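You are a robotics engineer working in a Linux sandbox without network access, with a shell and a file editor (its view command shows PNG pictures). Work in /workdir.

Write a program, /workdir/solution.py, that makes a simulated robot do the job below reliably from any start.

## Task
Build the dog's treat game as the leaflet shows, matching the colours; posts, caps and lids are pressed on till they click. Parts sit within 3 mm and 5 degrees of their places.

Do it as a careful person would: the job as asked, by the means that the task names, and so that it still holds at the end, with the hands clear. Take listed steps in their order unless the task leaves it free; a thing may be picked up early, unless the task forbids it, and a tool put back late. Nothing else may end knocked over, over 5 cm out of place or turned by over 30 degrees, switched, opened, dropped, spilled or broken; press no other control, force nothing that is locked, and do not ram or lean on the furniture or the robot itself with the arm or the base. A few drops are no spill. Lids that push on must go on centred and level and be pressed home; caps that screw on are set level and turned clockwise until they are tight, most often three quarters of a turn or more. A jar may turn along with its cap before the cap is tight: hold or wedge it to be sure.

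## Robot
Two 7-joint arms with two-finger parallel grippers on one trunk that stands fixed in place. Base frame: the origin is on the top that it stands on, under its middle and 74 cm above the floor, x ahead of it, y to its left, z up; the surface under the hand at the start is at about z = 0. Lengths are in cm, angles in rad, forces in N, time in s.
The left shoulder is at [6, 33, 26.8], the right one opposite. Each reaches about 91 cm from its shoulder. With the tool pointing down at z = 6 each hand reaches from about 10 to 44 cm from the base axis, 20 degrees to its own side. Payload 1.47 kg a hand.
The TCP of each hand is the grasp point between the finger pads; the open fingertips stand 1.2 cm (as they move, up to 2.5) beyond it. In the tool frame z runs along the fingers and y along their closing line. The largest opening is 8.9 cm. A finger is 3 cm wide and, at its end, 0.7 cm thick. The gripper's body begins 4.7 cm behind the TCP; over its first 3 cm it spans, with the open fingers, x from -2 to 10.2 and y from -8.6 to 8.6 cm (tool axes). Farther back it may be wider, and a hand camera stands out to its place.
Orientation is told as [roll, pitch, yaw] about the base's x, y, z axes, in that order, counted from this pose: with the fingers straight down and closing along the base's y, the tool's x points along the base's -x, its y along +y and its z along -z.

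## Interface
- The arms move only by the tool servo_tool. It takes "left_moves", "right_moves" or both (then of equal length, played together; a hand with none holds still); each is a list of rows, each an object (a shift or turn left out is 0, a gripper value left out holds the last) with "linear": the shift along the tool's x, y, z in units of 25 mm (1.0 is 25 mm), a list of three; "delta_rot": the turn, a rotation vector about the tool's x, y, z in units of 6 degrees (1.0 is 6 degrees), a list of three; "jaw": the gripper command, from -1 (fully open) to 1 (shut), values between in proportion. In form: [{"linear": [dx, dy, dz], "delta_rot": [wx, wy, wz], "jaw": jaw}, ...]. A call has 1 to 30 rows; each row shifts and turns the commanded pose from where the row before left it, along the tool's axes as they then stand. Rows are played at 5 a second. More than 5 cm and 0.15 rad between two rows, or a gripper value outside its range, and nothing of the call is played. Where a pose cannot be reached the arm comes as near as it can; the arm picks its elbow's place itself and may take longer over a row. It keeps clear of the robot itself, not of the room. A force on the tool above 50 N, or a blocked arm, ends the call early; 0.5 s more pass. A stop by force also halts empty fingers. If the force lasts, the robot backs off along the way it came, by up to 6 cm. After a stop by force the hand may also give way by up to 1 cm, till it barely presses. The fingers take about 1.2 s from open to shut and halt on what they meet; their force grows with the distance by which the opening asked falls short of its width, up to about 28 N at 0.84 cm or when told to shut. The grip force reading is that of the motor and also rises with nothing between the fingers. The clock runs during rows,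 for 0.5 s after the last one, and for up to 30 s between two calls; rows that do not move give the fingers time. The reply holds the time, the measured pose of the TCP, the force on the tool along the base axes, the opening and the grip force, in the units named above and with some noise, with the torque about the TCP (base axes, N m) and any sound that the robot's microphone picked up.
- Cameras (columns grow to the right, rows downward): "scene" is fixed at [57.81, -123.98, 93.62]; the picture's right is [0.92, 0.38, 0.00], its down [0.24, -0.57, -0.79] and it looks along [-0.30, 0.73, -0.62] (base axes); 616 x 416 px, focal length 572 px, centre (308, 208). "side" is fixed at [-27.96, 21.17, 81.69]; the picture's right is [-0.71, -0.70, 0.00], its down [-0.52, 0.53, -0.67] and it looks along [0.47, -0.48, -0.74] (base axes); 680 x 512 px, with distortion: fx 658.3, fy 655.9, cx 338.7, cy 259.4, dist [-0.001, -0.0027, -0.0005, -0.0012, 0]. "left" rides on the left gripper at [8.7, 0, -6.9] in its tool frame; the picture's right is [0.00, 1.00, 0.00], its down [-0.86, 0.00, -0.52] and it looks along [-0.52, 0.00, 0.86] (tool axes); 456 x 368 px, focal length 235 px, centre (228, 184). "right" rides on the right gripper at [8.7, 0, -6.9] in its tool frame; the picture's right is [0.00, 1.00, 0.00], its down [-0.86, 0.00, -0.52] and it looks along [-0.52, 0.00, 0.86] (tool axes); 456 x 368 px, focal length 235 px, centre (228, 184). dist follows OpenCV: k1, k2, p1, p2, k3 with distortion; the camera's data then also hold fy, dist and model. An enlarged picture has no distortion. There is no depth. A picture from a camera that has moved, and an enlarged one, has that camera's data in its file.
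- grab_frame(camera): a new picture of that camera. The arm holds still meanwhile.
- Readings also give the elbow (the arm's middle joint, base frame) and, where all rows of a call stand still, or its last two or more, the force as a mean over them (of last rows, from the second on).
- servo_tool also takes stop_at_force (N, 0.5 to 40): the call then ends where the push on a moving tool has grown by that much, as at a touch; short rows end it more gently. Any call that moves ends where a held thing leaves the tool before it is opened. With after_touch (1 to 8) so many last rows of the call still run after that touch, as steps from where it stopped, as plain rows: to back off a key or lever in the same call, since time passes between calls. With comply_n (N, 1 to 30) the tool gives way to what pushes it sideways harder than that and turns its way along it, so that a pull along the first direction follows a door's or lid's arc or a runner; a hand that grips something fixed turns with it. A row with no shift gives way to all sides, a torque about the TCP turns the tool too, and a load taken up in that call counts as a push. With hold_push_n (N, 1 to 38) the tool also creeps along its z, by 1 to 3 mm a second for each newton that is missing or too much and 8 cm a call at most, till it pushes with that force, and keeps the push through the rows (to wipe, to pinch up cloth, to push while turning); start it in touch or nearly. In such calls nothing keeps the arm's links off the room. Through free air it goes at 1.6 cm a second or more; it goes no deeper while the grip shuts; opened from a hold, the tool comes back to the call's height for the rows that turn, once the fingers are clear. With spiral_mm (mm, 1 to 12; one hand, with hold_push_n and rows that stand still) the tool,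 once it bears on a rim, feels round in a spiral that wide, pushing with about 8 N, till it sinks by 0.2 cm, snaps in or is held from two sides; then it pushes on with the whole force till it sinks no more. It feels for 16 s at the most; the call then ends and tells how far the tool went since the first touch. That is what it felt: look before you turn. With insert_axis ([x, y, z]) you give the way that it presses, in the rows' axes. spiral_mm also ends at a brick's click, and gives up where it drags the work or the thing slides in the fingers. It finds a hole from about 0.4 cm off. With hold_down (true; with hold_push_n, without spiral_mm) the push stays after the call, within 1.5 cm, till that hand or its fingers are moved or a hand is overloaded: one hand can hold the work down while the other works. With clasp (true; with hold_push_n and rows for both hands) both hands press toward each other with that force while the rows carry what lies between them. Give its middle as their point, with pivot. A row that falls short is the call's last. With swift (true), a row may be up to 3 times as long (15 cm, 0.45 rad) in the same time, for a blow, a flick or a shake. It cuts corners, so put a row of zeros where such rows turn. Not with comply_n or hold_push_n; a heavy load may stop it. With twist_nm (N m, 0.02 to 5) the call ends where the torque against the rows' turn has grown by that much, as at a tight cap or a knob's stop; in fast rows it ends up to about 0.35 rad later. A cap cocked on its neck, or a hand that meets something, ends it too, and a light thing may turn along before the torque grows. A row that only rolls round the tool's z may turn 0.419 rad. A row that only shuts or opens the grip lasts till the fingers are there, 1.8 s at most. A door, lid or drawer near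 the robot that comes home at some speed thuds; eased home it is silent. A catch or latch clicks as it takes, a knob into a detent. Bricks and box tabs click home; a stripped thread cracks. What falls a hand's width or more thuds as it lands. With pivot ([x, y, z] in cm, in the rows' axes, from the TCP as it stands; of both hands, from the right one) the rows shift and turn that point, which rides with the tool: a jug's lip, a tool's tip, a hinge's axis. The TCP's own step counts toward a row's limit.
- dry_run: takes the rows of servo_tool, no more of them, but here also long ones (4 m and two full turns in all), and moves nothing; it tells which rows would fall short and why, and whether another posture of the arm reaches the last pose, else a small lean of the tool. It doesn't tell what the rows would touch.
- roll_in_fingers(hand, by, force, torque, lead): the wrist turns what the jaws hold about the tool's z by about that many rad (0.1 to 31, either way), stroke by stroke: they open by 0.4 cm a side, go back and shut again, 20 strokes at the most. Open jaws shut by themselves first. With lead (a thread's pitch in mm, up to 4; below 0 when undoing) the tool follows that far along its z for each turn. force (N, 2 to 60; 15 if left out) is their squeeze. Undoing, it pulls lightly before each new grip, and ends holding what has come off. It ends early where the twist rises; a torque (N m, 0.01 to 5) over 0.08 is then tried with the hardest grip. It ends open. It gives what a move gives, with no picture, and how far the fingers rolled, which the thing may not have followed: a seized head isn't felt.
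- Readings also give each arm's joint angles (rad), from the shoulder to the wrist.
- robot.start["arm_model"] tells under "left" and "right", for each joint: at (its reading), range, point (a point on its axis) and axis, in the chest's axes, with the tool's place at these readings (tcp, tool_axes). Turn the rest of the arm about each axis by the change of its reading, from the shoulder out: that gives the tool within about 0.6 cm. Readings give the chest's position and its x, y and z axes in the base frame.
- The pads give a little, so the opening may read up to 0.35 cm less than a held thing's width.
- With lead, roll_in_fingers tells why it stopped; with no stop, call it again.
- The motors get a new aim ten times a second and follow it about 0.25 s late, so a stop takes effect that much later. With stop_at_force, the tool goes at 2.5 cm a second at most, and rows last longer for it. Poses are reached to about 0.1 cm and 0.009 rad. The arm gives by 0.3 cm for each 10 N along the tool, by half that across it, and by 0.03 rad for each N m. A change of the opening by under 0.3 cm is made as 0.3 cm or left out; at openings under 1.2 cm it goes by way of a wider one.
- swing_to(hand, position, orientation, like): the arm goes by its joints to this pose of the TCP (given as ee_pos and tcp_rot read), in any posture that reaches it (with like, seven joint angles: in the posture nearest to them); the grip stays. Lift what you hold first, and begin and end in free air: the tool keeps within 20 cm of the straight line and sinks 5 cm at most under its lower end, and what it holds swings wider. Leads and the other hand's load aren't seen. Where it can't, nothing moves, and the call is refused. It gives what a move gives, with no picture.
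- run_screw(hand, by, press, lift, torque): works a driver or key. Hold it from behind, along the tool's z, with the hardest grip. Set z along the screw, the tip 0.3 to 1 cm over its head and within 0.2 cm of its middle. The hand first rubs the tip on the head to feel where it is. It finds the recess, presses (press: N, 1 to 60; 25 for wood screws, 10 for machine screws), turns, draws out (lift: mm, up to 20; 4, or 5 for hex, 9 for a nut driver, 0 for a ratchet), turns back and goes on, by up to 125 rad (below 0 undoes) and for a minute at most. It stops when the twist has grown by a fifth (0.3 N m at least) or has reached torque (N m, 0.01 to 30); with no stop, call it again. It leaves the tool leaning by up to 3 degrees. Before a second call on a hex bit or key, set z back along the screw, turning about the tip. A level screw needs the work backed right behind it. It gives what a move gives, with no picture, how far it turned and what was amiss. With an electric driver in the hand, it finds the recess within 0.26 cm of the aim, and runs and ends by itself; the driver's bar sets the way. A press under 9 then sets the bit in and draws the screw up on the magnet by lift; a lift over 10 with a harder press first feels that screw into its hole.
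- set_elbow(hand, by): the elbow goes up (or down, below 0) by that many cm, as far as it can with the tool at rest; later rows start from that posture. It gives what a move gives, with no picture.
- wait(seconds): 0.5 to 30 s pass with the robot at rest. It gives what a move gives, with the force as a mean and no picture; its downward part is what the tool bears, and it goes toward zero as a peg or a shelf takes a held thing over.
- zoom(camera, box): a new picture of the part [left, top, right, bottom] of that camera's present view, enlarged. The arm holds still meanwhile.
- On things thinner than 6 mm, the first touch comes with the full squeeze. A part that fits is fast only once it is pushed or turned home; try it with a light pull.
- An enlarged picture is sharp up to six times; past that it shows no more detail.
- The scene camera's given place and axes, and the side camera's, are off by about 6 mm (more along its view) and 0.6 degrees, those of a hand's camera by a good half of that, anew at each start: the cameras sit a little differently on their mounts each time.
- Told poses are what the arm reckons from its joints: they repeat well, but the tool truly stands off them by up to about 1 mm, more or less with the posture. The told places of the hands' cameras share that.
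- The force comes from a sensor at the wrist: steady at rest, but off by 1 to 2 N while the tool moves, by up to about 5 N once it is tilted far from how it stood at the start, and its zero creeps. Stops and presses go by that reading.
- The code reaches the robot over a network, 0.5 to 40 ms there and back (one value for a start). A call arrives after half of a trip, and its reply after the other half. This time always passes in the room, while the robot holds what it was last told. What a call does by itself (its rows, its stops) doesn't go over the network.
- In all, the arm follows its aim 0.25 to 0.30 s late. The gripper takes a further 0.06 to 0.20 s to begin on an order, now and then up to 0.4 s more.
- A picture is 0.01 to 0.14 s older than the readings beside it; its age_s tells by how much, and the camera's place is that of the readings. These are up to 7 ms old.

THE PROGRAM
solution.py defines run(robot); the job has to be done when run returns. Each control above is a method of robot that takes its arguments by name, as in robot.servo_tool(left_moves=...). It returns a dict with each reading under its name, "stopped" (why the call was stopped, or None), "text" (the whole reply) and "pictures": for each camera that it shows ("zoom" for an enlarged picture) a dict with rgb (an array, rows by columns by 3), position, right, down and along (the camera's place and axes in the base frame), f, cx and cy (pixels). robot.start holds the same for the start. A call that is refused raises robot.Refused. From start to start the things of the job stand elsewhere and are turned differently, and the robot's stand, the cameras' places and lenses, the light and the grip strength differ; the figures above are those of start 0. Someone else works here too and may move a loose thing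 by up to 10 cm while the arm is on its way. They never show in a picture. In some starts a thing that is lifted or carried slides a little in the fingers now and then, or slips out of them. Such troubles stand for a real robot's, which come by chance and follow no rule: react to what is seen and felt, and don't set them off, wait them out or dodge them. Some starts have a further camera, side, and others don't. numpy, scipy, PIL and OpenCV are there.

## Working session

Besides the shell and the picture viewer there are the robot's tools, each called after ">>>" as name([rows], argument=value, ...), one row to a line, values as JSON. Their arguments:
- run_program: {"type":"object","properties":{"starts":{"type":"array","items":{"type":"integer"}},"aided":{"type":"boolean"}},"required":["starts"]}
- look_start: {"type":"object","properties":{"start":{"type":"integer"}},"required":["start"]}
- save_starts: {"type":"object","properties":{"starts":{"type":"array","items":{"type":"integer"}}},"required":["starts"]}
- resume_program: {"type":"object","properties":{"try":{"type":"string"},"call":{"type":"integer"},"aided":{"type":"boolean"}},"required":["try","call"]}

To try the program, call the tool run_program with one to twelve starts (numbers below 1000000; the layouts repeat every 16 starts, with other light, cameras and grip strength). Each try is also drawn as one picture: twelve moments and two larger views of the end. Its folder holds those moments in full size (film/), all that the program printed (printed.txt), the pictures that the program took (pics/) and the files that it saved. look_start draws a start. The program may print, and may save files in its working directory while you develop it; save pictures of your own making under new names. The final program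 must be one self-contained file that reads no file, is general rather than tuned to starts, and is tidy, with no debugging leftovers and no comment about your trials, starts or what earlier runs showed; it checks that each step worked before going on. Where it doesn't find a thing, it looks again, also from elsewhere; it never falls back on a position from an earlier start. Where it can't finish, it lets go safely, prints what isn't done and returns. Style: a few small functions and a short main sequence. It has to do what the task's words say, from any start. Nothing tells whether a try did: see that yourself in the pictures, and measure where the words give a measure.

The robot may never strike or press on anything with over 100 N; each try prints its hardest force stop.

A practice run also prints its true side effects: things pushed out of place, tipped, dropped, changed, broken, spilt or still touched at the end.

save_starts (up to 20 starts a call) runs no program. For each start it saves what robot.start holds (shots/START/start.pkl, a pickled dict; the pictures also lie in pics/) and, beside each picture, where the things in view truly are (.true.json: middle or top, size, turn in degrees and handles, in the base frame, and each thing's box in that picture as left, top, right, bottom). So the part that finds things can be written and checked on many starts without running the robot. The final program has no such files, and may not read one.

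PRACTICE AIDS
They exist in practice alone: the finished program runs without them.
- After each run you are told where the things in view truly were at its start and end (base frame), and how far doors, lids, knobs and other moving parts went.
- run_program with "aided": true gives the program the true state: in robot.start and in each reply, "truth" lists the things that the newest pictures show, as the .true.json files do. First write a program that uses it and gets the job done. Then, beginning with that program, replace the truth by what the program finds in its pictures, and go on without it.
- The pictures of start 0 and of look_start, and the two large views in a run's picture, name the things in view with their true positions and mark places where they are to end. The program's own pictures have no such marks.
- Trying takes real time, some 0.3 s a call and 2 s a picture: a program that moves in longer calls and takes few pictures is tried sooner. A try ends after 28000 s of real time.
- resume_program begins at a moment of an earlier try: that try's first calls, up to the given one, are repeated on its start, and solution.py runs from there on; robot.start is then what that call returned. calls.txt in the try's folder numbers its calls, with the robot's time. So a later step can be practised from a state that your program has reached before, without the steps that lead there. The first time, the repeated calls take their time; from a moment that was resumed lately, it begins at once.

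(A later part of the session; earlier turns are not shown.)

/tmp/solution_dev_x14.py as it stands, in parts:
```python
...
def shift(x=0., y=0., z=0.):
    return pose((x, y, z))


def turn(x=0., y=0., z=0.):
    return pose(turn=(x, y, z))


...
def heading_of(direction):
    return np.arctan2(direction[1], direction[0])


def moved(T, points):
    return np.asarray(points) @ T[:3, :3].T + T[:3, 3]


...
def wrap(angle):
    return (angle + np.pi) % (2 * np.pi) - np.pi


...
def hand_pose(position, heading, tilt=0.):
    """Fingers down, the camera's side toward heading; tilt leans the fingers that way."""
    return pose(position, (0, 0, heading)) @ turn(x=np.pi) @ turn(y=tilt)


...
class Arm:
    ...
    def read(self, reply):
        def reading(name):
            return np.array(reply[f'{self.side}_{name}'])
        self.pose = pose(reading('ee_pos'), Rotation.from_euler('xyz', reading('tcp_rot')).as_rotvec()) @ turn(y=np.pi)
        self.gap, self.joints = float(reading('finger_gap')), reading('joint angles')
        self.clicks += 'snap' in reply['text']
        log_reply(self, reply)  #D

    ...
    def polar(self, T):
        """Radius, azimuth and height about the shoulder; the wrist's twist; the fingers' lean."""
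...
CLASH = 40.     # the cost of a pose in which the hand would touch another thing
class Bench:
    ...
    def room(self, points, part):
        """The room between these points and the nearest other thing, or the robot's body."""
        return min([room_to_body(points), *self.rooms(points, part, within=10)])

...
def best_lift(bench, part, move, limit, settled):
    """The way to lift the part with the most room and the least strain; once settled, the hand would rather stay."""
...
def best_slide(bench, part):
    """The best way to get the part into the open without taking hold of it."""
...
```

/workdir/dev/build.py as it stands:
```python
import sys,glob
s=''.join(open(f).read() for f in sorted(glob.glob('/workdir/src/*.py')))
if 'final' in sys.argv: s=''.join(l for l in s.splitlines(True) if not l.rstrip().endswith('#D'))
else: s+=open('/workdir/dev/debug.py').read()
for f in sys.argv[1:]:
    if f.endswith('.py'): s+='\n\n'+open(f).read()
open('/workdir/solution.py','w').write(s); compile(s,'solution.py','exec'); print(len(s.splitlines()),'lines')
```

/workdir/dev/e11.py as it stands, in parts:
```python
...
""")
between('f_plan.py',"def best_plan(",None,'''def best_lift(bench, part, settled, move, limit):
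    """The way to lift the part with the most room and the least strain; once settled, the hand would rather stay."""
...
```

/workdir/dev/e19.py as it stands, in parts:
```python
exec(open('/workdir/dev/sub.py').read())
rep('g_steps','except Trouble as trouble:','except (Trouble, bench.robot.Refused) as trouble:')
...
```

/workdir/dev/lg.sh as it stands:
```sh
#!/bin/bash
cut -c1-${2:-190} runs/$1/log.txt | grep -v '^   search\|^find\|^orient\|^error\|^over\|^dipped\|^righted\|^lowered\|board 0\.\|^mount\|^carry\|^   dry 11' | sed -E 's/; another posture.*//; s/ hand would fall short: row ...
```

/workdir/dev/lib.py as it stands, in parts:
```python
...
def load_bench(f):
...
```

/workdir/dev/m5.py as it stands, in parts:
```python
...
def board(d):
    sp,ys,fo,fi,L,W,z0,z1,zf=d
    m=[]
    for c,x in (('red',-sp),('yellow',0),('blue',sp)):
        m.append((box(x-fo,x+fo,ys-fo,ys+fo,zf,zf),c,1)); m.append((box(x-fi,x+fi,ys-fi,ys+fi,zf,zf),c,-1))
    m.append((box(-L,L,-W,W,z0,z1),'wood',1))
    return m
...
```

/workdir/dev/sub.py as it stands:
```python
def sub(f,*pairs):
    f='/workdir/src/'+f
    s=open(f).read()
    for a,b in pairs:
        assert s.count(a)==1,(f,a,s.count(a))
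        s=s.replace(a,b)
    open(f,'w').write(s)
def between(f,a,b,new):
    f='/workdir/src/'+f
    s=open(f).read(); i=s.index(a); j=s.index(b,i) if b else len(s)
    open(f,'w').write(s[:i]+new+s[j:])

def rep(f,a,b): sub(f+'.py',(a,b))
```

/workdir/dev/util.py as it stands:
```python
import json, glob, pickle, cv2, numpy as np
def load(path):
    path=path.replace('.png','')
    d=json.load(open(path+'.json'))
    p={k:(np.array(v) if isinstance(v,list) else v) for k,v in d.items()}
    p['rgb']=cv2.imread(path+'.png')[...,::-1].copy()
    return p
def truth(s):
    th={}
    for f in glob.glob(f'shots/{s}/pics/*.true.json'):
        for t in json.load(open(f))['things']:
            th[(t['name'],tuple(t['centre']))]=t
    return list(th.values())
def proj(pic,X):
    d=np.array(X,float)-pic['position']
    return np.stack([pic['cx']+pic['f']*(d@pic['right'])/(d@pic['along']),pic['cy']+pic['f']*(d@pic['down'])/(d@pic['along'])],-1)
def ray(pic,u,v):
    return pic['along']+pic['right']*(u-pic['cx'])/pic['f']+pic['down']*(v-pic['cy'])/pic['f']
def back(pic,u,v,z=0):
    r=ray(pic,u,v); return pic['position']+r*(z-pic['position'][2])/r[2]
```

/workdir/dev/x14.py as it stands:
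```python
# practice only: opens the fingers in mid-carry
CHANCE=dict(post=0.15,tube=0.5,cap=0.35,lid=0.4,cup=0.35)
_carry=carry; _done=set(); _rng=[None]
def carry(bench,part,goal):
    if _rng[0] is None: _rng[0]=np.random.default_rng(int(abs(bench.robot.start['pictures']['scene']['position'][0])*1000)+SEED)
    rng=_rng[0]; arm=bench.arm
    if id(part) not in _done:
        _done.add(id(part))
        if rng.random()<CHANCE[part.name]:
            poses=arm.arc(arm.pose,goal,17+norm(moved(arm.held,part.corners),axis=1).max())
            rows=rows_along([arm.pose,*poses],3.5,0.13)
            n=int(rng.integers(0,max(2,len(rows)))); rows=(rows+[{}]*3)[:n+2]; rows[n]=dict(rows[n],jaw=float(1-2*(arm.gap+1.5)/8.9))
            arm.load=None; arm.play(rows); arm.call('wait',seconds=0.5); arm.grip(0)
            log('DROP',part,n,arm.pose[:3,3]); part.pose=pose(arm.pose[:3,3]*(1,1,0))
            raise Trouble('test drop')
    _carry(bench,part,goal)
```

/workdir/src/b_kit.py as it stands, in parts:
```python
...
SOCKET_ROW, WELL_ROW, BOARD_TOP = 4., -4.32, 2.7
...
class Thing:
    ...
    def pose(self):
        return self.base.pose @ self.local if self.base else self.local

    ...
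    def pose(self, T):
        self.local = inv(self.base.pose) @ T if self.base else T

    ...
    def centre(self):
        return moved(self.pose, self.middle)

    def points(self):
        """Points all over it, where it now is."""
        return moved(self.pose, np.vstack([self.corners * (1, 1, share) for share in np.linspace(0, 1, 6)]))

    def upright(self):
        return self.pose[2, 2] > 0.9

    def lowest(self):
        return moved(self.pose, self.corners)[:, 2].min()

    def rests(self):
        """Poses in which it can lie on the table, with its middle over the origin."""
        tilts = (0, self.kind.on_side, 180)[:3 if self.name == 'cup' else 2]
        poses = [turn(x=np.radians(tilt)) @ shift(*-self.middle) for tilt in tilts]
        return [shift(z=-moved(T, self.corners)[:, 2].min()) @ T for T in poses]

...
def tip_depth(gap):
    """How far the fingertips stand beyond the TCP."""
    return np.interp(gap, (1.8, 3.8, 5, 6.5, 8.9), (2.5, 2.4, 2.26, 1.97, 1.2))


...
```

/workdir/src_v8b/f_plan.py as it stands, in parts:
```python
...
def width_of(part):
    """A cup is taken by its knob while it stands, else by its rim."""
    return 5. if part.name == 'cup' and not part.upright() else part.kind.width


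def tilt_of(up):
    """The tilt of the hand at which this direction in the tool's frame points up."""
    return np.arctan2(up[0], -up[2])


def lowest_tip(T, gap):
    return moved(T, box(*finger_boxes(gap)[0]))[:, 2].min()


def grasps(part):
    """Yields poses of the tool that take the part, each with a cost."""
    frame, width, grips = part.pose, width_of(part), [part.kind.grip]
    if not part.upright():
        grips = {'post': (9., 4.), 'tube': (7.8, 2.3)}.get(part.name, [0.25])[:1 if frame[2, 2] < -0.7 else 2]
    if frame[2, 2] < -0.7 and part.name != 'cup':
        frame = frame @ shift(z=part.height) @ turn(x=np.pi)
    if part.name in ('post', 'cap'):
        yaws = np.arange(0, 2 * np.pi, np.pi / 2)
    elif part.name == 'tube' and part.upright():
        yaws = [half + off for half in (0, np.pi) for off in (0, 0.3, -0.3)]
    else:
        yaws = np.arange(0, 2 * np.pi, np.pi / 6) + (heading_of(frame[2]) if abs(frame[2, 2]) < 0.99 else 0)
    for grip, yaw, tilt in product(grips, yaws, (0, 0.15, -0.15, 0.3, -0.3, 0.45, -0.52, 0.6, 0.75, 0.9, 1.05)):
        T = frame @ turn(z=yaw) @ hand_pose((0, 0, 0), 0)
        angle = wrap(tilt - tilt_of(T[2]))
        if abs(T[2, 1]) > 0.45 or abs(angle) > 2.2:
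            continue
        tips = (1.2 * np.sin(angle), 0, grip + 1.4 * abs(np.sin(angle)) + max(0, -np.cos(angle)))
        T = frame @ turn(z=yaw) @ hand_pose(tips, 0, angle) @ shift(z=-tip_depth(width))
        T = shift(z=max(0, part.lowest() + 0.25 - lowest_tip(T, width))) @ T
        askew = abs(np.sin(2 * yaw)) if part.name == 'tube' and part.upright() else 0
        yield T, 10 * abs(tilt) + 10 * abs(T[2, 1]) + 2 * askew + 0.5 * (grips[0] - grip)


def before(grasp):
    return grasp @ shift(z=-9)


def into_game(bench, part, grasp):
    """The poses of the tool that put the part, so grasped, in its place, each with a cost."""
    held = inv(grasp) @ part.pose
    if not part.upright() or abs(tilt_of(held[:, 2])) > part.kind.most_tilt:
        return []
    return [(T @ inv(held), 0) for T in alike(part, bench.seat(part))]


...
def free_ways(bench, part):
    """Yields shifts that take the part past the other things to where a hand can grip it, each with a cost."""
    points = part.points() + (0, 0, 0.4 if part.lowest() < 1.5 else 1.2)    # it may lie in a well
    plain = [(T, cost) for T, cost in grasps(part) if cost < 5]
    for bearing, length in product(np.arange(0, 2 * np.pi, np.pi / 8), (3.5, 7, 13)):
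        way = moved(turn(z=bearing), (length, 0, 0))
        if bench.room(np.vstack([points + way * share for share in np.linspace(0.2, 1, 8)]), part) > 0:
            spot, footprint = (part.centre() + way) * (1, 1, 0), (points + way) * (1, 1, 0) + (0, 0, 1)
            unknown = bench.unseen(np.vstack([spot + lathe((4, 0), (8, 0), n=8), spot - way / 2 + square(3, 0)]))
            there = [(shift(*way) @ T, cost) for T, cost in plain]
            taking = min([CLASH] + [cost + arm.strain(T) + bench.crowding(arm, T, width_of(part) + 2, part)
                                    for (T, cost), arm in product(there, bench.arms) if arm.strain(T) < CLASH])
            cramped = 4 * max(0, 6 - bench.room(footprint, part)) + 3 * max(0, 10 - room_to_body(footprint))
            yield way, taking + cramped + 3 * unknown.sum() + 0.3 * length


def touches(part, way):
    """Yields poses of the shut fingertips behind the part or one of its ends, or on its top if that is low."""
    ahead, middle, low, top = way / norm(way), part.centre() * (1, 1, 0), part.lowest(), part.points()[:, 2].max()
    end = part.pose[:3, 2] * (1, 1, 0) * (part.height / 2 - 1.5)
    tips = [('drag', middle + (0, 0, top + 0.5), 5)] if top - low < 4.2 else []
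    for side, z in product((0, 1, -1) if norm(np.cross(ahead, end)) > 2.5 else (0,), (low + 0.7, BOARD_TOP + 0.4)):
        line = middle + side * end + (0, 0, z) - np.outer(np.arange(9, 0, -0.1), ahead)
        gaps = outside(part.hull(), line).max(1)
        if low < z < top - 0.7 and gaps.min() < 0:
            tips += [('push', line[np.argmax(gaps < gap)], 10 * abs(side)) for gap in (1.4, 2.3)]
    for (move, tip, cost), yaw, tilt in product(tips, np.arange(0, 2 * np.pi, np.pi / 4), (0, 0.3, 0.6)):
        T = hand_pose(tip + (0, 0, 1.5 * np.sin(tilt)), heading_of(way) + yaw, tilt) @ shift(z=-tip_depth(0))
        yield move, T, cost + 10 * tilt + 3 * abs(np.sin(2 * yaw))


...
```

View /workdir/dev/a.png

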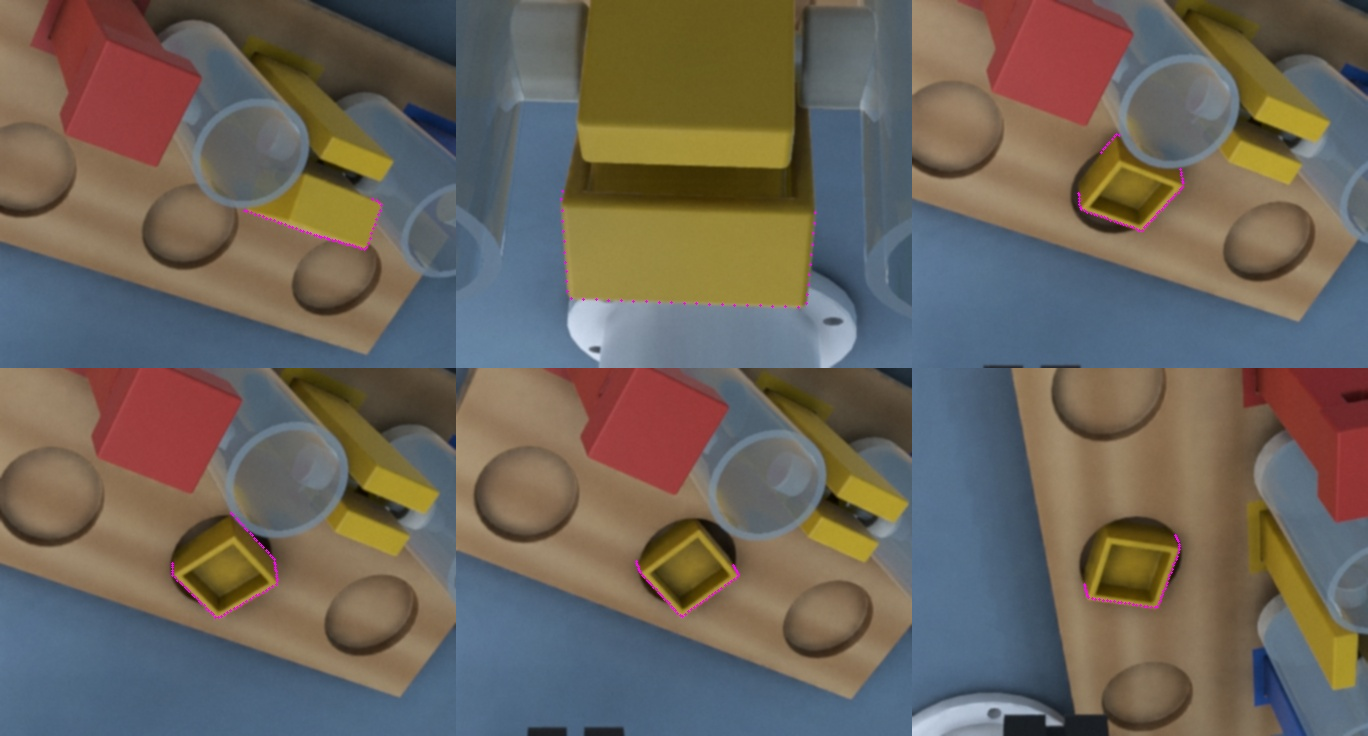

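```bash
cd /workdir && bash dev/lg.sh 055_start15 150 | sed -n '/DROP tube/,$p' | head -44; grep -n "stopped in" runs/055_start15/moves.txt | tail -12 | cut -c1-110; python3 - <<'EOF'
import cv2,numpy as np
ims=[cv2.imread(f'runs/055_start15/fit{n:03d}.jpg') for n in (28,29,30,31,32,47)]
cv2.imwrite('dev/a.png',np.vstack([np.hstack(ims[:3]),np.hstack(ims[3:])]))
EOF
```

```text
DROP tube 32 [ 33.45 -23.89 26.26]
TROUBLE 3 t=477.6 tube test drop
fit#31 t=503.9 tube 0.70 [ 34.04 -30.26 7.73] 31.21 [ 34.03 -30.26 2.73][ 0.05 0.17 31.21]
 truth treat tube [0.04 0.04 0.03] 0 0
===== tube
plan tube right 60.05 build [28.18 0.1 11.63 0.75 0. 0. ] [29.63 0.45 12.94 -1.51 0. 0. ]
fit#32 t=516.2 tube 0.67 [ 34.06 -30.29 7.7 ] 31.54
plan tube right 49.64 build [28.19 0.1 11.63 0.75 0. 0. ] [29.63 0.45 12.94 -1.51 0. 0. ]
last look 0.63 0.03
TROUBLE 4 t=527.4 tube stopped in row 4 (right hand): the force on the tool changed by as much as was asked; the commanded pose now lies on the row's 
fit#34 t=553.9 tube 0.69 [ 34.03 -30.25 7.73] 31.32 [ 34.02 -30.24 2.73][ 0.14 0.16 31.32]
 truth treat tube [0.03 0.05 0.03] 0 0
===== tube
plan tube right 60.89 build [28.17 0.1 11.63 -2.39 0. 0. ] [29.62 0.45 12.97 -1.51 0. 0. ]
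fit#35 t=568.9 tube 0.66 [ 34.04 -30.25 7.7 ] 30.75
plan tube right 51.48 build [28.17 0.1 11.63 -2.4 0. 0. ] [29.62 0.45 12.97 -1.51 0. 0. ]
last look 0.66 0.04
TROUBLE 5 t=578.9 tube stopped in row 4 (right hand): the force on the tool changed by as much as was asked; the commanded pose now lies on the row's 
fit#37 t=609.6 tube 0.69 [ 34.04 -30.26 7.75] 31.73 [ 34.02 -30.25 2.75][ 0.14 0.14 31.73]
 truth treat tube [0.04 0.04 0.05] 0 0
===== tube
plan tube right 67.38 build [28.17 0.1 11.63 0.76 0. 0. ] [29.62 0.45 12.95 -1.51 0. 0. ]
fit#38 t=620.9 tube 0.66 [ 34.05 -30.31 7.7 ] 31.56
plan tube right 57.60 build [28.18 0.1 11.63 0.76 0. 0. ] [29.62 0.45 12.95 -1.51 0. 0. ]
last look 0.60 0.02
TROUBLE 6 t=632.5 tube stopped in row 4 (right hand): the force on the tool changed by as much as was asked; the commanded pose now lies on the row's 
fit#40 t=660.0 tube 0.67 [ 34.04 -30.27 7.73] 31.68 [ 34.03 -30.26 2.73][ 0.08 0.12 31.68]
 truth treat tube [0.04 0.03 0.03] 0 0
===== tube
plan tube right 68.31 build [28.17 0.1 11.63 -2.39 0. 0. ] [29.63 0.45 12.95 -1.51 0. 0. ]
fit#41 t=676.9 tube 0.65 [ 34.08 -30.25 7.7 ] 30.76
plan tube right 59.24 build [28.21 0.1 11.63 -2.4 0. 0. ] [29.63 0.45 12.95 -1.51 0. 0. ]
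last look 0.67 0.04
TROUBLE 7 t=687.2 tube stopped in row 4 (right hand): the force on the tool changed by as much as was asked; the commanded pose now lies on the row's 
fit#43 t=718.9 tube 0.68 [ 34.03 -30.27 7.75] 31.61 [ 34.02 -30.27 2.75][ 0. 0.15 31.61]
 truth treat tube [0.03 0.03 0.05] 0 0
===== tube
plan tube right 73.94 build [27.81 0.09 12.01 0.77 0.31 -0.32] [29.59 0.47 13.33 -1.52 -0.45 -0.02]
fit#44 t=730.6 tube 0.81 [ 34.05 -30.29 7.7 ] 31.22
plan tube right 64.26 build [27.83 0.08 12.01 0.76 0.31 -0.33] [29.59 0.47 13.33 -1.52 -0.45 -0.02]
last look 0.69 0.04
TROUBLE 8 t=740.9 tube stopped in row 3 (right hand): the force on the tool changed by as much as was asked; the commanded pose now lies on the row's 
fit#46 t=768.8 tube 0.68 [ 34.04 -30.26 7.76] 31.30 [ 34.02 -30.26 2.76][ 0.1 0.17 31.3 ]
 truth treat tube [0.04 0.04 0.06] 0 0
194:t=440.5 right p=[35.72, -34.14, 12.39] F=[-2.0, -0.9, -2.0] gap=2.99 q=[0.206, -0.449, -0.255, 2.78, -0.16
236:t=527.4 right p=[34.08, -30.34, 14.94] F=[-0.8, 0.5, 1.5] gap=6.4 q=[0.264, -0.571, -0.171, 2.789, -0.119,
259:t=578.9 right p=[34.06, -30.37, 14.92] F=[-0.9, 0.6, 2.2] gap=6.37 q=[-0.368, -0.63, 0.469, 2.786, 0.332, 
282:t=632.5 right p=[34.1, -30.33, 14.9] F=[-1.3, -0.1, 2.3] gap=6.37 q=[0.426, -0.595, -0.337, 2.787, -0.236,
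305:t=687.2 right p=[34.07, -30.2, 14.91] F=[-1.3, 0.1, 2.4] gap=6.4 q=[-0.529, -0.686, 0.634, 2.773, 0.457, 1
329:t=740.9 right p=[32.67, -31.87, 15.38] F=[-0.3, 0.4, 1.3] gap=6.45 q=[0.155, -0.967, -0.476, 3.061, -0.007
353:t=798.0 right p=[32.44, -32.13, 15.4] F=[-0.5, 0.3, 1.9] gap=6.37 q=[-0.414, -0.916, 0.148, 3.049, 0.761, 
376:t=852.2 right p=[34.09, -30.32, 14.9] F=[-0.6, 0.7, 2.3] gap=6.45 q=[0.229, -0.567, -0.133, 2.791, -0.098,
399:t=906.1 right p=[34.12, -30.32, 14.92] F=[0.0, -0.6, 2.3] gap=6.37 q=[-0.417, -0.639, 0.52, 2.779, 0.365, 
420:t=956.3 right p=[31.5, -33.23, 15.25] F=[-1.5, 0.5, 2.1] gap=6.37 q=[0.112, -1.335, -1.145, 3.161, -0.497,
444:t=1014.9 right p=[32.41, -32.13, 15.38] F=[-1.1, 0.0, 2.2] gap=6.4 q=[-0.501, -0.942, 0.243, 3.047, 0.84, 
467:t=1071.2 right p=[33.68, -30.78, 15.01] F=[-0.6, 0.2, 1.1] gap=6.37 q=[0.166, -0.698, -0.169, 2.896, -0.00
```

View /workdir/dev/a.png

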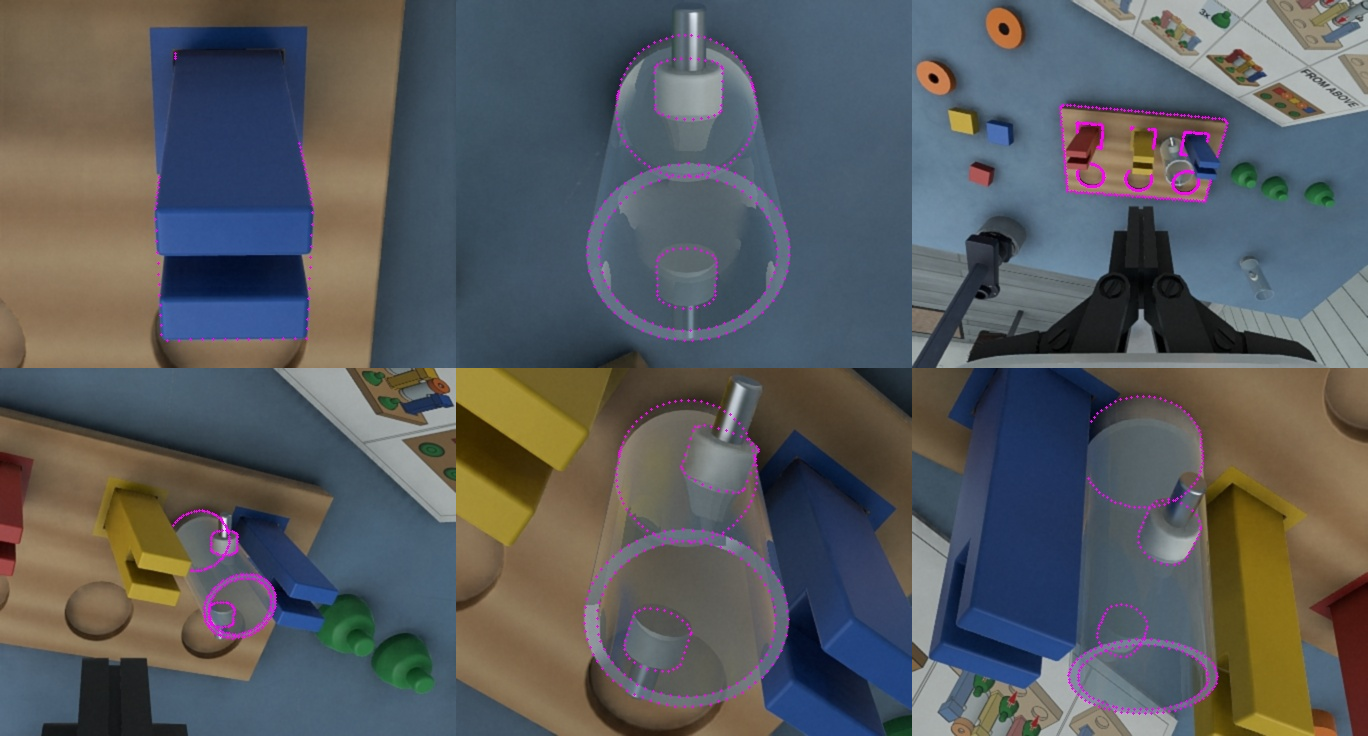

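```bash
cd /workdir && awk -F'[= ]' '$2>1240 && $2<1265' runs/055_start8/moves.txt | cut -c1-90; grep -h -B1 "^slid" runs/05[35]_start*/log.txt runs/049*/log.txt | grep -v "^--" | cut -c1-120 | head -70
```

```text
t=1241.0 right p=[26.92, -26.73, 15.88] F=[0.3, 0.1, 0.1] gap=0.0 q=[0.052, -1.182, 0.586,
t=1246.5 right p=[28.74, -28.62, 7.25] F=[0.0, 0.3, -0.1] gap=0.0 q=[1.045, -0.902, -0.86,
t=1252.7 right p=[19.63, -19.51, 5.77] F=[5.3, -5.5, 7.8] gap=0.0 q=[1.473, -0.705, -0.56,
t=1254.8 right p=[19.63, -19.51, 5.77] F=[5.5, -5.5, 7.9] gap=0.0 q=[1.473, -0.705, -0.56,
t=1255.9 right p=[18.67, -18.63, 9.45] F=[0.1, -0.1, -0.2] gap=0.0 q=[1.522, -0.857, -0.46
t=1257.9 right p=[18.71, -18.59, 31.07] F=[0.5, 0.0, 0.2] gap=0.0 q=[1.621, -0.991, -0.227
t=1259.0 right p=[18.74, -18.59, 31.02] F=[0.1, 0.1, 0.1] gap=0.0 q=[1.431, -0.963, -0.124
t=1259.7 right p=[18.75, -18.58, 31.03] F=[0.1, -0.2, 0.0] gap=0.0 q=[1.431, -0.965, -0.12
t=1260.7 right p=[18.79, -18.62, 35.94] F=[0.0, 0.3, 0.1] gap=0.0 q=[1.426, -0.915, -0.105
t=1263.8 right p=[41.98, -27.31, 36.03] F=[0.1, 0.0, 0.1] gap=0.0 q=[1.689, -0.967, -0.869
plan yellow post left 46.56 drag [29.45 -1.53  6.38 -0.82 -0.44 -0.41] [25.22 -1.33  6.38 -1.03 -0.51 -0.31]
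slid [-5.   -5.01 -0.42]
plan yellow post right 50.39 drag [36.59  1.54  6.38  2.39  0.41  0.44] [41.97  1.43  6.38  2.5   0.36  0.48]
slid [ 0.02 -0.13 -0.5 ]
plan yellow post left 38.84 drag [36.7  -1.38  6.3  -1.37 -0.29 -0.06] [24.09 -1.48  6.3  -1.27 -0.29 -0.09]
slid [ 0.05  0.08 -1.15]
plan blue post right 16.63 push [30.13  0.97  3.2  -2.15  0.    0.  ] [20.5   1.32  3.2  -2.5   0.    0.  ]
slid [-0.   -0.01 -0.04]
plan green cup right 12.36 push [25.49 -0.25  6.01  1.82  0.58  0.15] [31.3  -0.66  6.01  2.23  0.47  0.37]
slid [ 0.02 -0.02 -0.02]
plan blue post right 16.18 drag [45.55  0.57  5.97  1.79  0.   -0.  ] [58.3   0.61  5.97  1.74  0.   -0.  ]
slid [ 0.02  0.03 -0.55]
plan green cup right 33.08 push [40.41  0.23  6.01 -1.01 -0.51 -0.32] [39.55 -0.1   6.01 -0.69 -0.38 -0.46]
slid [-0.05 -0.01 -0.05]
plan green cup right 22.71 push [39.65 -0.07  6.01  0.85  0.45 -0.4 ] [42.52 -0.38  6.01  1.16  0.55 -0.24]
slid [-0.04 -0.05  0.01]
plan green cup right 14.57 push [41.54 -0.17  6.01  0.17  0.1  -0.59] [43.24 -0.33  6.01  0.33  0.19 -0.57]
slid [-0.02 -0.09  0.02]
plan green cup right 7.11 push [42.47 -0.26  5.93 -0.13 -0.04 -0.3 ] [44.68 -0.32  5.93 -0.07 -0.02 -0.3 ]
slid [-0.   -0.04  0.07]
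plan green cup right 41.06 push [54.88 -0.64  5.6  -0.15 -0.    0.  ] [55.5  -0.58  5.6  -0.21 -0.    0.  ]
slid [-0.03  0.04  0.01]
plan green cup right 11.21 push [16.37 -0.57  3.61  1.75  0.59  0.11] [29.26 -0.49  3.61  1.67  0.6   0.06]
slid [ 0.03 -0.1   0.01]
plan green cup right 44.05 push [48.32 -0.75  5.93 -0.03 -0.01 -0.3 ] [48.56 -0.68  5.93 -0.1  -0.03 -0.3 ]
slid [-0.03 -0.04  0.05]
plan yellow cap right 37.44 drag [24.5   0.16  8.03  2.2   0.   -0.  ] [19.9   0.72  8.03  1.64  0.   -0.  ]
slid [-0.06  0.03 -3.55]
plan yellow cap right 38.87 drag [23.64  0.16  7.63  1.42 -0.   -0.  ] [19.12  0.74  7.63  0.83 -0.   -0.  ]
slid [-0.07 -0.12 -4.05]
plan yellow cap right 41.09 drag [23.16  0.19  7.26 -0.97 -0.25 -0.17] [19.15  0.78  7.26 -1.57 -0.3  -0.  ]
slid [ 0.07 -0.03 -1.49]
plan yellow cap right 25.35 drag [18.73  0.78  7.23 -1.96 -0.28  0.11] [18.21  1.5   7.23 -2.68 -0.13  0.27]
slid [ 0.    0.1  -3.98]
   ! t=1357.9 stopped in row 12 (right hand): the arm was blocked (hand on something outside); the commanded pose is now
slid [11.72 -4.73 -1.04]
   ! t=1405.6 stopped in row 12 (right hand): the arm was blocked (arm near the robot's body); the commanded pose is now
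slid [11.2  -4.71 -1.22]
plan yellow cap right 28.10 drag [17.86  0.81  7.33 -1.2  -0.56 -0.22] [17.88  1.55  7.33 -1.95 -0.56  0.22]
slid [ 0.09 -0.01 -1.2 ]
plan red post right 34.59 drag [32.84  1.28  5.97  0.68 -0.   -0.  ] [35.16  1.2   5.97  0.76 -0.   -0.  ]
slid [ 0.09  0.07 -0.26]
plan yellow post right 70.48 push [43.72  1.61  3.61  1.92  0.56  0.21] [40.45  1.58  3.61  1.95  0.56  0.22]
slid [ 0.03  0.   -0.  ]
plan yellow post left 64.05 push [41.63 -1.51  3.61 -1.63 -0.6   0.03] [38.13 -1.51  3.61 -1.63 -0.6   0.04]
slid [0.09 0.02 0.01]
plan yellow post left 53.34 drag [30.24 -1.5   6.38 -1.25 -0.57 -0.19] [28.9  -1.06  6.38 -1.69 -0.6   0.07]
slid [-3.06 -1.43 -3.54]
plan yellow post left 100.83 push [23.08 -1.71  3.2  -2.61  0.    0.  ] [26.16 -1.64  3.2  -2.68  0.    0.  ]
slid [-1.07  2.4  -0.09]
plan yellow post left 101.29 push [22.55 -1.56  3.2  -0.01 -0.    0.  ] [26.05 -1.56  3.2  -0.01 -0.    0.  ]
slid [ 0.07  2.5  -0.12]
plan yellow post left 106.30 push [22.97 -1.53  3.53 -1.61 -0.3   0.01] [26.47 -1.53  3.53 -1.61 -0.3   0.01]
slid [ 0.03  2.28 -0.01]
plan yellow post right 105.08 push [41.73  1.53  3.61  1.61  0.6   0.02] [38.24  1.53  3.61  1.61  0.6   0.03]
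slid [0.03 3.34 0.02]
plan yellow post right 107.65 push [33.53  1.39  3.61  0.96  0.49 -0.34] [33.09  1.5   3.61  0.86  0.45 -0.39]
slid [ 1.3  -0.08 -0.09]
plan yellow post right 112.44 push [34.55  1.39  3.61  1.75  0.59  0.11] [34.1   1.49  3.61  1.65  0.6   0.05]
slid [1.47 0.19 0.02]
plan yellow post left 116.85 push [33.47 -1.4   3.61 -2.53 -0.34  0.49] [33.04 -1.5   3.61 -2.43 -0.39  0.45]
slid [ 1.34 -0.04 -0.04]
plan yellow post left 116.12 push [23.63 -1.65  3.61 -1.1  -0.53 -0.27] [26.79 -1.59  3.61 -1.16 -0.55 -0.24]
slid [-0.78  1.98 -0.07]
plan yellow post left 122.52 push [32.01 -1.38  3.61 -0.98 -0.5  -0.34] [31.54 -1.49  3.61 -0.87 -0.46 -0.39]
slid [ 1.28  0.04 -0.05]
plan yellow post left 115.19 push [33.05 -1.38  3.61 -1.76 -0.59  0.11] [32.58 -1.49  3.61 -1.65 -0.6   0.05]
slid [ 1.52 -0.02  0.03]
plan yellow post left 115.95 push [30.23 -1.39  3.53 -0.57 -0.16 -0.25] [31.15 -1.5   3.53 -0.46 -0.13 -0.27]
slid [0.8  0.3  0.04]
```

```bash
cd /workdir && cat > /tmp/e.py <<'EOF'
exec(open('/workdir/dev/sub.py').read())
between('f_plan.py', 'def grasps(part):', 'def before(grasp):', '''def grasps(part):
    """Yields poses of the tool that take the part, each with a cost."""
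    frame, width, grips = part.pose, width_of(part), [part.kind.grip]
    if not part.upright():
        grips = {'post': (9., 4.), 'tube': (7.8, 2.3)}.get(part.name, [0.25])[:1 if frame[2, 2] < -0.7 else 2]
    if frame[2, 2] < -0.7 and part.name != 'cup':
        frame = frame @ shift(z=part.height) @ turn(x=np.pi)
    if part.name in ('post', 'cap'):
        yaws = np.arange(0, 2 * np.pi, np.pi / 2)
    else:
        yaws = np.arange(0, 2 * np.pi, np.pi / 6) + (heading_of(frame[2]) if abs(frame[2, 2]) < 0.99 else 0)
    holds = [(grip, yaw, 0.5 * (grips[0] - grip)) for grip, yaw in product(grips, yaws)]
    if part.name == 'tube' and part.upright():  # beside its pins, or else above them
        holds = [(grips[0], half + off, 3.8 * abs(off)) for half in (0, np.pi) for off in (0, 0.3, -0.3)]
        holds += [(7.7, yaw, 15) for yaw in yaws]
    floor = BOARD_TOP if part.in_well() else part.lowest()
    for (grip, yaw, cost), tilt in product(holds, (0, 0.15, -0.15, 0.3, -0.3, 0.45, -0.52, 0.6, 0.75, 0.9, 1.05)):
        T = frame @ turn(z=yaw) @ hand_pose((0, 0, 0), 0)
        angle = wrap(tilt - tilt_of(T[2]))
        if abs(T[2, 1]) > 0.45 or abs(angle) > 2.2:
            continue
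        tips = (1.2 * np.sin(angle), 0, grip + 1.4 * abs(np.sin(angle)) + max(0, -np.cos(angle)))
        T = frame @ turn(z=yaw) @ hand_pose(tips, 0, angle) @ shift(z=-tip_depth(width))
        yield shift(z=max(0, floor + 0.25 - lowest_tip(T, width))) @ T, cost + 10 * abs(tilt) + 10 * abs(T[2, 1])


''')
rep('b_kit', """    def rests(self):
""", """    def in_well(self):
        return 1.5 < self.lowest() < BOARD_TOP - 0.1

    def rests(self):
""")
rep('f_plan', """    points = part.points() + (0, 0, 0.4 if part.lowest() < 1.5 else 1.2)    # it may lie in a well
    plain = [(T, cost) for T, cost in grasps(part) if cost < 5]
    for bearing, length in product(np.arange(0, 2 * np.pi, np.pi / 8), (3.5, 7, 13)):
        way = moved(turn(z=bearing), (length, 0, 0))
        if bench.room(np.vstack([points + way * share for share in np.linspace(0.2, 1, 8)]), part) > 0:
""", """    points = part.points() + (0, 0, 1.2 if part.in_well() else 0.4)
    plain = [(T, cost) for T, cost in grasps(part) if cost < 5]
    least_room = min(0, bench.room(points, part) - 0.1)
    for bearing, length in product(np.arange(0, 2 * np.pi, np.pi / 8), (3.5, 7, 13)):
        way = moved(turn(z=heading_of(bench.board.pose[:, 0]) + bearing), (length, 0, 0))
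        if bench.room(np.vstack([points + way * share for share in np.linspace(0.2, 1, 8)]), part) > least_room:
""")
rep('f_plan', """if top - low < 4.2 else []""", """if top - low < 4.5 and not part.in_well() else []""")
EOF
python3 /tmp/e.py; cat dev/t41.py dev/t4.py; ls runs/055_start8/*.pkl runs/055_start15/*.pkl | tr '\n' ' '
```

```text
import sys
exec(open('/workdir/dev/lib.py').read())
b,p,_=load_bench(sys.argv[1])
if len(sys.argv)>2:
    x,y,h=map(float,sys.argv[2:5]); p.pose=pose((x,y,0),(0,0,np.radians(h)))@p.rests()[1]
for a in b.arms: a.mishaps=[]
print(p,p.centre(),p.pose[:3,2])
for k in range(5):
    t=time.time(); pl=best_slide(b,p)
    if not pl: print('none'); break
    print(pl.move,pl.arm.side,round(pl.total,1),'tip',moved(pl.grasp,(0,0,2.5)),'way',(pl.release-pl.grasp)[:3,3],pl.arm.polar(pl.grasp),'body room',min(room_to_body(moved(T,hand_points(0))) for T in (pl.grasp,pl.release,before(pl.grasp))).round(1),f'{time.time()-t:.0f}s')
    pl.arm.beyond.append(pl.grasp)
exec(open('/workdir/dev/lib.py').read())
def log(*a):
    global last; last=a
class R:
    class Refused(Exception): pass
Arm.read=lambda s,r:None; Arm.reaches=lambda s,p:True; Arm.arc=lambda *a:[]; Arm.park=lambda s,c:setattr(s,'parked',True)
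R.start=None
class Free:
    free=np.ones((3,3),np.float32)
    def project(s,p): return np.ones((len(p),2))
for s in map(int,sys.argv[1:]):
    t0=time.time(); b=Bench(R); b.overviews=[Free()]; b.arms[0].parked=True
    f=sorted(glob.glob(f'runs/*_start{s}/trouble1.pkl'))
    if f: b.overviews=load_bench(f[-1])[0].overviews
    for a in b.arms: a.pose=np.eye(4); a.beyond=[]
    tr=truth(s)
    def P(q): return pose([*q['centre'][:2],0],(0,0,np.radians(q['yaw'])))
    b.board.pose=P([t for t in tr if 'board' in t['name']][0])
    for p in b.parts:
        q=[t for t in tr if t['name'].replace('post cap','cap').replace('treat ','')==str(p)][0]; tr.remove(q); p.pose=P(q)
    out=[]
    for p in b.parts:
        try:
            pl=plan_move(b,p,False); pl.arm.parked=False
            if last[3]>2.5 or pl.arm.side=='left' or pl.move!='build': out.append(f"{p.name}{p.colour[0]}/{pl.arm.side[0]}:{last[3]:.0f}{pl.move if pl.move!='build' else ''}(t{np.arccos(min(1,-pl.grasp[2,2])):.2f},w{last[6][3]:.1f})")
        except Trouble as t: out.append(f'{p}:FAIL')
        p.base=b.board; p.pose=b.seat(p)
    print(s,'*' if f else '',*out,f'{time.time()-t0:.0f}s')
runs/055_start15/trouble1.pkl runs/055_start15/trouble10.pkl runs/055_start15/trouble11.pkl runs/055_start15/trouble12.pkl runs/055_start15/trouble13.pkl runs/055_start15/trouble14.pkl runs/055_start15/trouble2.pkl runs/055_start15/trouble3.pkl runs/055_start15/trouble4.pkl runs/055_start15/trouble5.pkl runs/055_start15/trouble6.pkl runs/055_start15/trouble7.pkl runs/055_start15/trouble8.pkl runs/055_start15/trouble9.pkl runs/055_start8/trouble1.pkl runs/055_start8/trouble10.pkl runs/055_start8/trouble11.pkl runs/055_start8/trouble12.pkl runs/055_start8/trouble13.pkl runs/055_start8/trouble14.pkl runs/055_start8/trouble2.pkl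 runs/055_start8/trouble3.pkl runs/055_start8/trouble4.pkl runs/055_start8/trouble5.pkl runs/055_start8/trouble6.pkl runs/055_start8/trouble7.pkl runs/055_start8/trouble8.pkl runs/055_start8/trouble9.pkl 
```

```bash
cd /workdir && cat > dev/t46.py <<'EOF'
import sys
exec(open('/workdir/dev/lib.py').read())
for f in sys.argv[1:]:
    b,p,_=load_bench(f)
    for a in b.arms: a.mishaps=[]
    print(f,p,p.centre(),p.pose[:3,2],'low',round(p.lowest(),2))
    for move,limit in (('build',CLASH),('stand',CLASH),('slide',CLASH)):
        t=time.time(); pl=best_slide(b,p) if move=='slide' else best_lift(b,p,move,limit,False)
        if not pl: print('  ',move,'none',f'{time.time()-t:.0f}s'); continue
        print('  ',pl.move,pl.arm.side,round(pl.total,1),'tip',moved(pl.grasp,(0,0,2.4)),'way',(pl.release-pl.grasp)[:3,3],pl.arm.polar(pl.grasp),f'{time.time()-t:.0f}s')
EOF
python3 dev/t46.py runs/055_start15/trouble4.pkl runs/055_start8/trouble{4,13}.pkl
```

```text
runs/055_start15/trouble4.pkl tube [ 34.06 -30.29   7.7 ] [0. 0. 1.] low 2.7
   build right 106.8 tip [ 34.06 -30.29  10.33] way [-1.4  10.21  1.31] [28.19  0.1  12.73 -1.12 -0.    0.  ] 1s
   stand right 22.1 tip [ 34.06 -30.29  10.33] way [  6.08 -37.86  -2.7 ] [28.19  0.1  12.73 -1.12 -0.    0.  ] 1s
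   slide none 4s
runs/055_start8/trouble4.pkl yellow cap [ 35.92 -28.4   11.79] [ 0.91  0.13 -0.39] low 9.66
   build none 0s
   stand none 0s
   drag right 33.7 tip [ 35.92 -28.4   14.52] way [-12.85  -1.94   0.  ] [30.27  0.15 16.92 -0.   -0.    0.  ] 1s
runs/055_start8/trouble13.pkl yellow cap [ 19.64 -20.63   2.89] [ 0. -0. -1.] low 1.9
   build none 0s
   stand right 36.4 tip [ 20.13 -20.97   3.7 ] way [22.26 -6.27 -3.13] [18.3   0.77  5.78  1.76 -0.51 -0.1 ] 1s
   push right 28.8 tip [ 22.91 -23.01   4.03] way [-10.5    7.66   0.  ] [19.14  0.6   6.01 -1.23 -0.57 -0.2 ] 5s
```

```bash
cd /workdir && cat > /tmp/e.py <<'EOF'
exec(open('/workdir/dev/sub.py').read())
rep('f_plan', """    if not part.upright() or abs(tilt_of(held[:, 2])) > part.kind.most_tilt:
""", """    over_pins = part.name == 'tube' and abs(held[1, 0]) > 0.4
    if over_pins or not part.upright() or abs(tilt_of(held[:, 2])) > part.kind.most_tilt:
""")
EOF
python3 /tmp/e.py; python3 dev/t46.py runs/055_start15/trouble4.pkl; python3 dev/t4.py $(seq 0 7) > /tmp/a.txt & python3 dev/t4.py $(seq 8 15) > /tmp/b.txt; wait; cat /tmp/a.txt /tmp/b.txt; echo; cat dev/o_new.txt
```

```text
runs/055_start15/trouble4.pkl tube [ 34.06 -30.29   7.7 ] [0. 0. 1.] low 2.7
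   build none 1s
   stand right 22.1 tip [ 34.06 -30.29  10.33] way [  6.08 -37.86  -2.7 ] [28.19  0.1  12.73 -1.12 -0.    0.  ] 2s
   slide none 4s
0 * postr/r:3(t0.15,w1.0) cupg/r:6(t0.00,w2.1) cupg/r:7(t0.60,w1.5) 15s
1 * cupg/r:3(t0.00,w2.4) 5s
2 * tubep/r:4(t0.30,w1.1) cupg/r:4(t0.00,w2.1) cupg/r:5(t0.00,w-2.4) 9s
3 * postr/l:5(t0.00,w0.7) posty/l:6(t0.45,w0.8) postb/l:0(t0.00,w0.9) tubep/l:0(t0.00,w0.7) tubep/l:6(t0.45,w0.9) capr/l:3(t0.00,w0.7) capy/l:7(t0.45,w0.8) capb/l:3(t0.00,w0.9) lido/l:4(t0.15,w0.7) lido/l:25stand(t0.60,w1.3) cupg/l:1(t0.00,w1.5) cupg/l:2(t0.00,w1.6) cupg/l:5(t0.15,w-1.5) 5s
4 * cupg/r:8(t0.75,w-1.4) cupg/r:6(t0.00,w-2.1) 15s
5 * cupg/r:3(t0.00,w-2.5) 8s
6 * postr/r:7(t0.00,w-0.5) tubep/r:3(t0.30,w1.2) 9s
7 * cupg/r:4(t0.30,w1.3) cupg/r:13(t0.90,w-1.7) 9s
8 * cupg/r:3(t0.00,w2.5) 7s
9 * postr/r:11(t0.00,w1.3) cupg/r:3(t0.00,w-2.4) 6s
10 * postr/r:3(t0.15,w0.9) cupg/r:7(t0.60,w-1.5) cupg/r:7(t0.60,w1.7) 15s
11 * 8s
12 * postr/r:5(t0.00,w-0.6) tubep/r:5(t0.30,w-1.6) cupg/r:8(t0.60,w-1.5) cupg/r:7(t0.60,w1.6) 16s
13 * cupg/r:5(t0.00,w1.8) cupg/r:9(t0.75,w1.5) 11s
14 * cupg/r:7(t0.60,w-1.6) cupg/r:9(t0.75,w1.7) 12s
15 * cupg/r:4(t0.00,w2.4) 7s

0  postr/r:3(t0.15,w1.0) cupg/r:6(t0.00,w2.1) cupg/r:7(t0.60,w1.5) 8s
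1  cupg/r:3(t0.00,w2.4) 4s
2 * tubep/r:4(t0.30,w1.1) cupg/r:4(t0.00,w2.1) cupg/r:5(t0.00,w-2.4) 7s
3 * postr/l:5(t0.00,w0.7) posty/l:6(t0.45,w0.8) postb/l:0(t0.00,w0.9) tubep/l:0(t0.00,w0.7) tubep/l:6(t0.45,w0.9) capr/l:3(t0.00,w0.7) capy/l:7(t0.45,w0.8) capb/l:3(t0.00,w0.9) lido/l:4(t0.15,w0.7) lido/l:25stand(t0.60,w1.3) cupg/l:1(t0.00,w1.5) cupg/l:2(t0.00,w1.6) cupg/l:5(t0.15,w-1.5) 4s
4 * cupg/r:8(t0.75,w-1.4) cupg/r:6(t0.00,w-2.1) 11s
5  cupg/r:3(t0.00,w-2.5) 4s
6  postr/r:7(t0.00,w-0.5) tubep/r:3(t0.30,w1.2) 4s
7 * cupg/r:4(t0.30,w1.3) cupg/r:13(t0.90,w-1.7) 7s
8  cupg/r:3(t0.00,w2.5) 4s
9 * postr/r:11(t0.00,w1.3) cupg/r:3(t0.00,w-2.4) 5s
10 * postr/r:3(t0.15,w0.9) cupg/r:7(t0.60,w-1.5) cupg/r:7(t0.60,w1.7) 9s
11  4s
12 * postr/r:5(t0.00,w-0.6) tubep/r:5(t0.30,w-1.6) cupg/r:8(t0.60,w-1.5) cupg/r:7(t0.60,w1.6) 10s
13 * cupg/r:5(t0.00,w1.8) cupg/r:9(t0.75,w1.5) 9s
14 * cupg/r:7(t0.60,w-1.6) cupg/r:9(t0.75,w1.7) 9s
15  cupg/r:4(t0.00,w2.4) 5s
```

```bash
cd /workdir && rm -rf src_v8c && cp -r src src_v8c && echo "SEED=3" > /tmp/p.py && python3 dev/build.py dev/x14.py /tmp/p.py
```

```text
1558 lines
```

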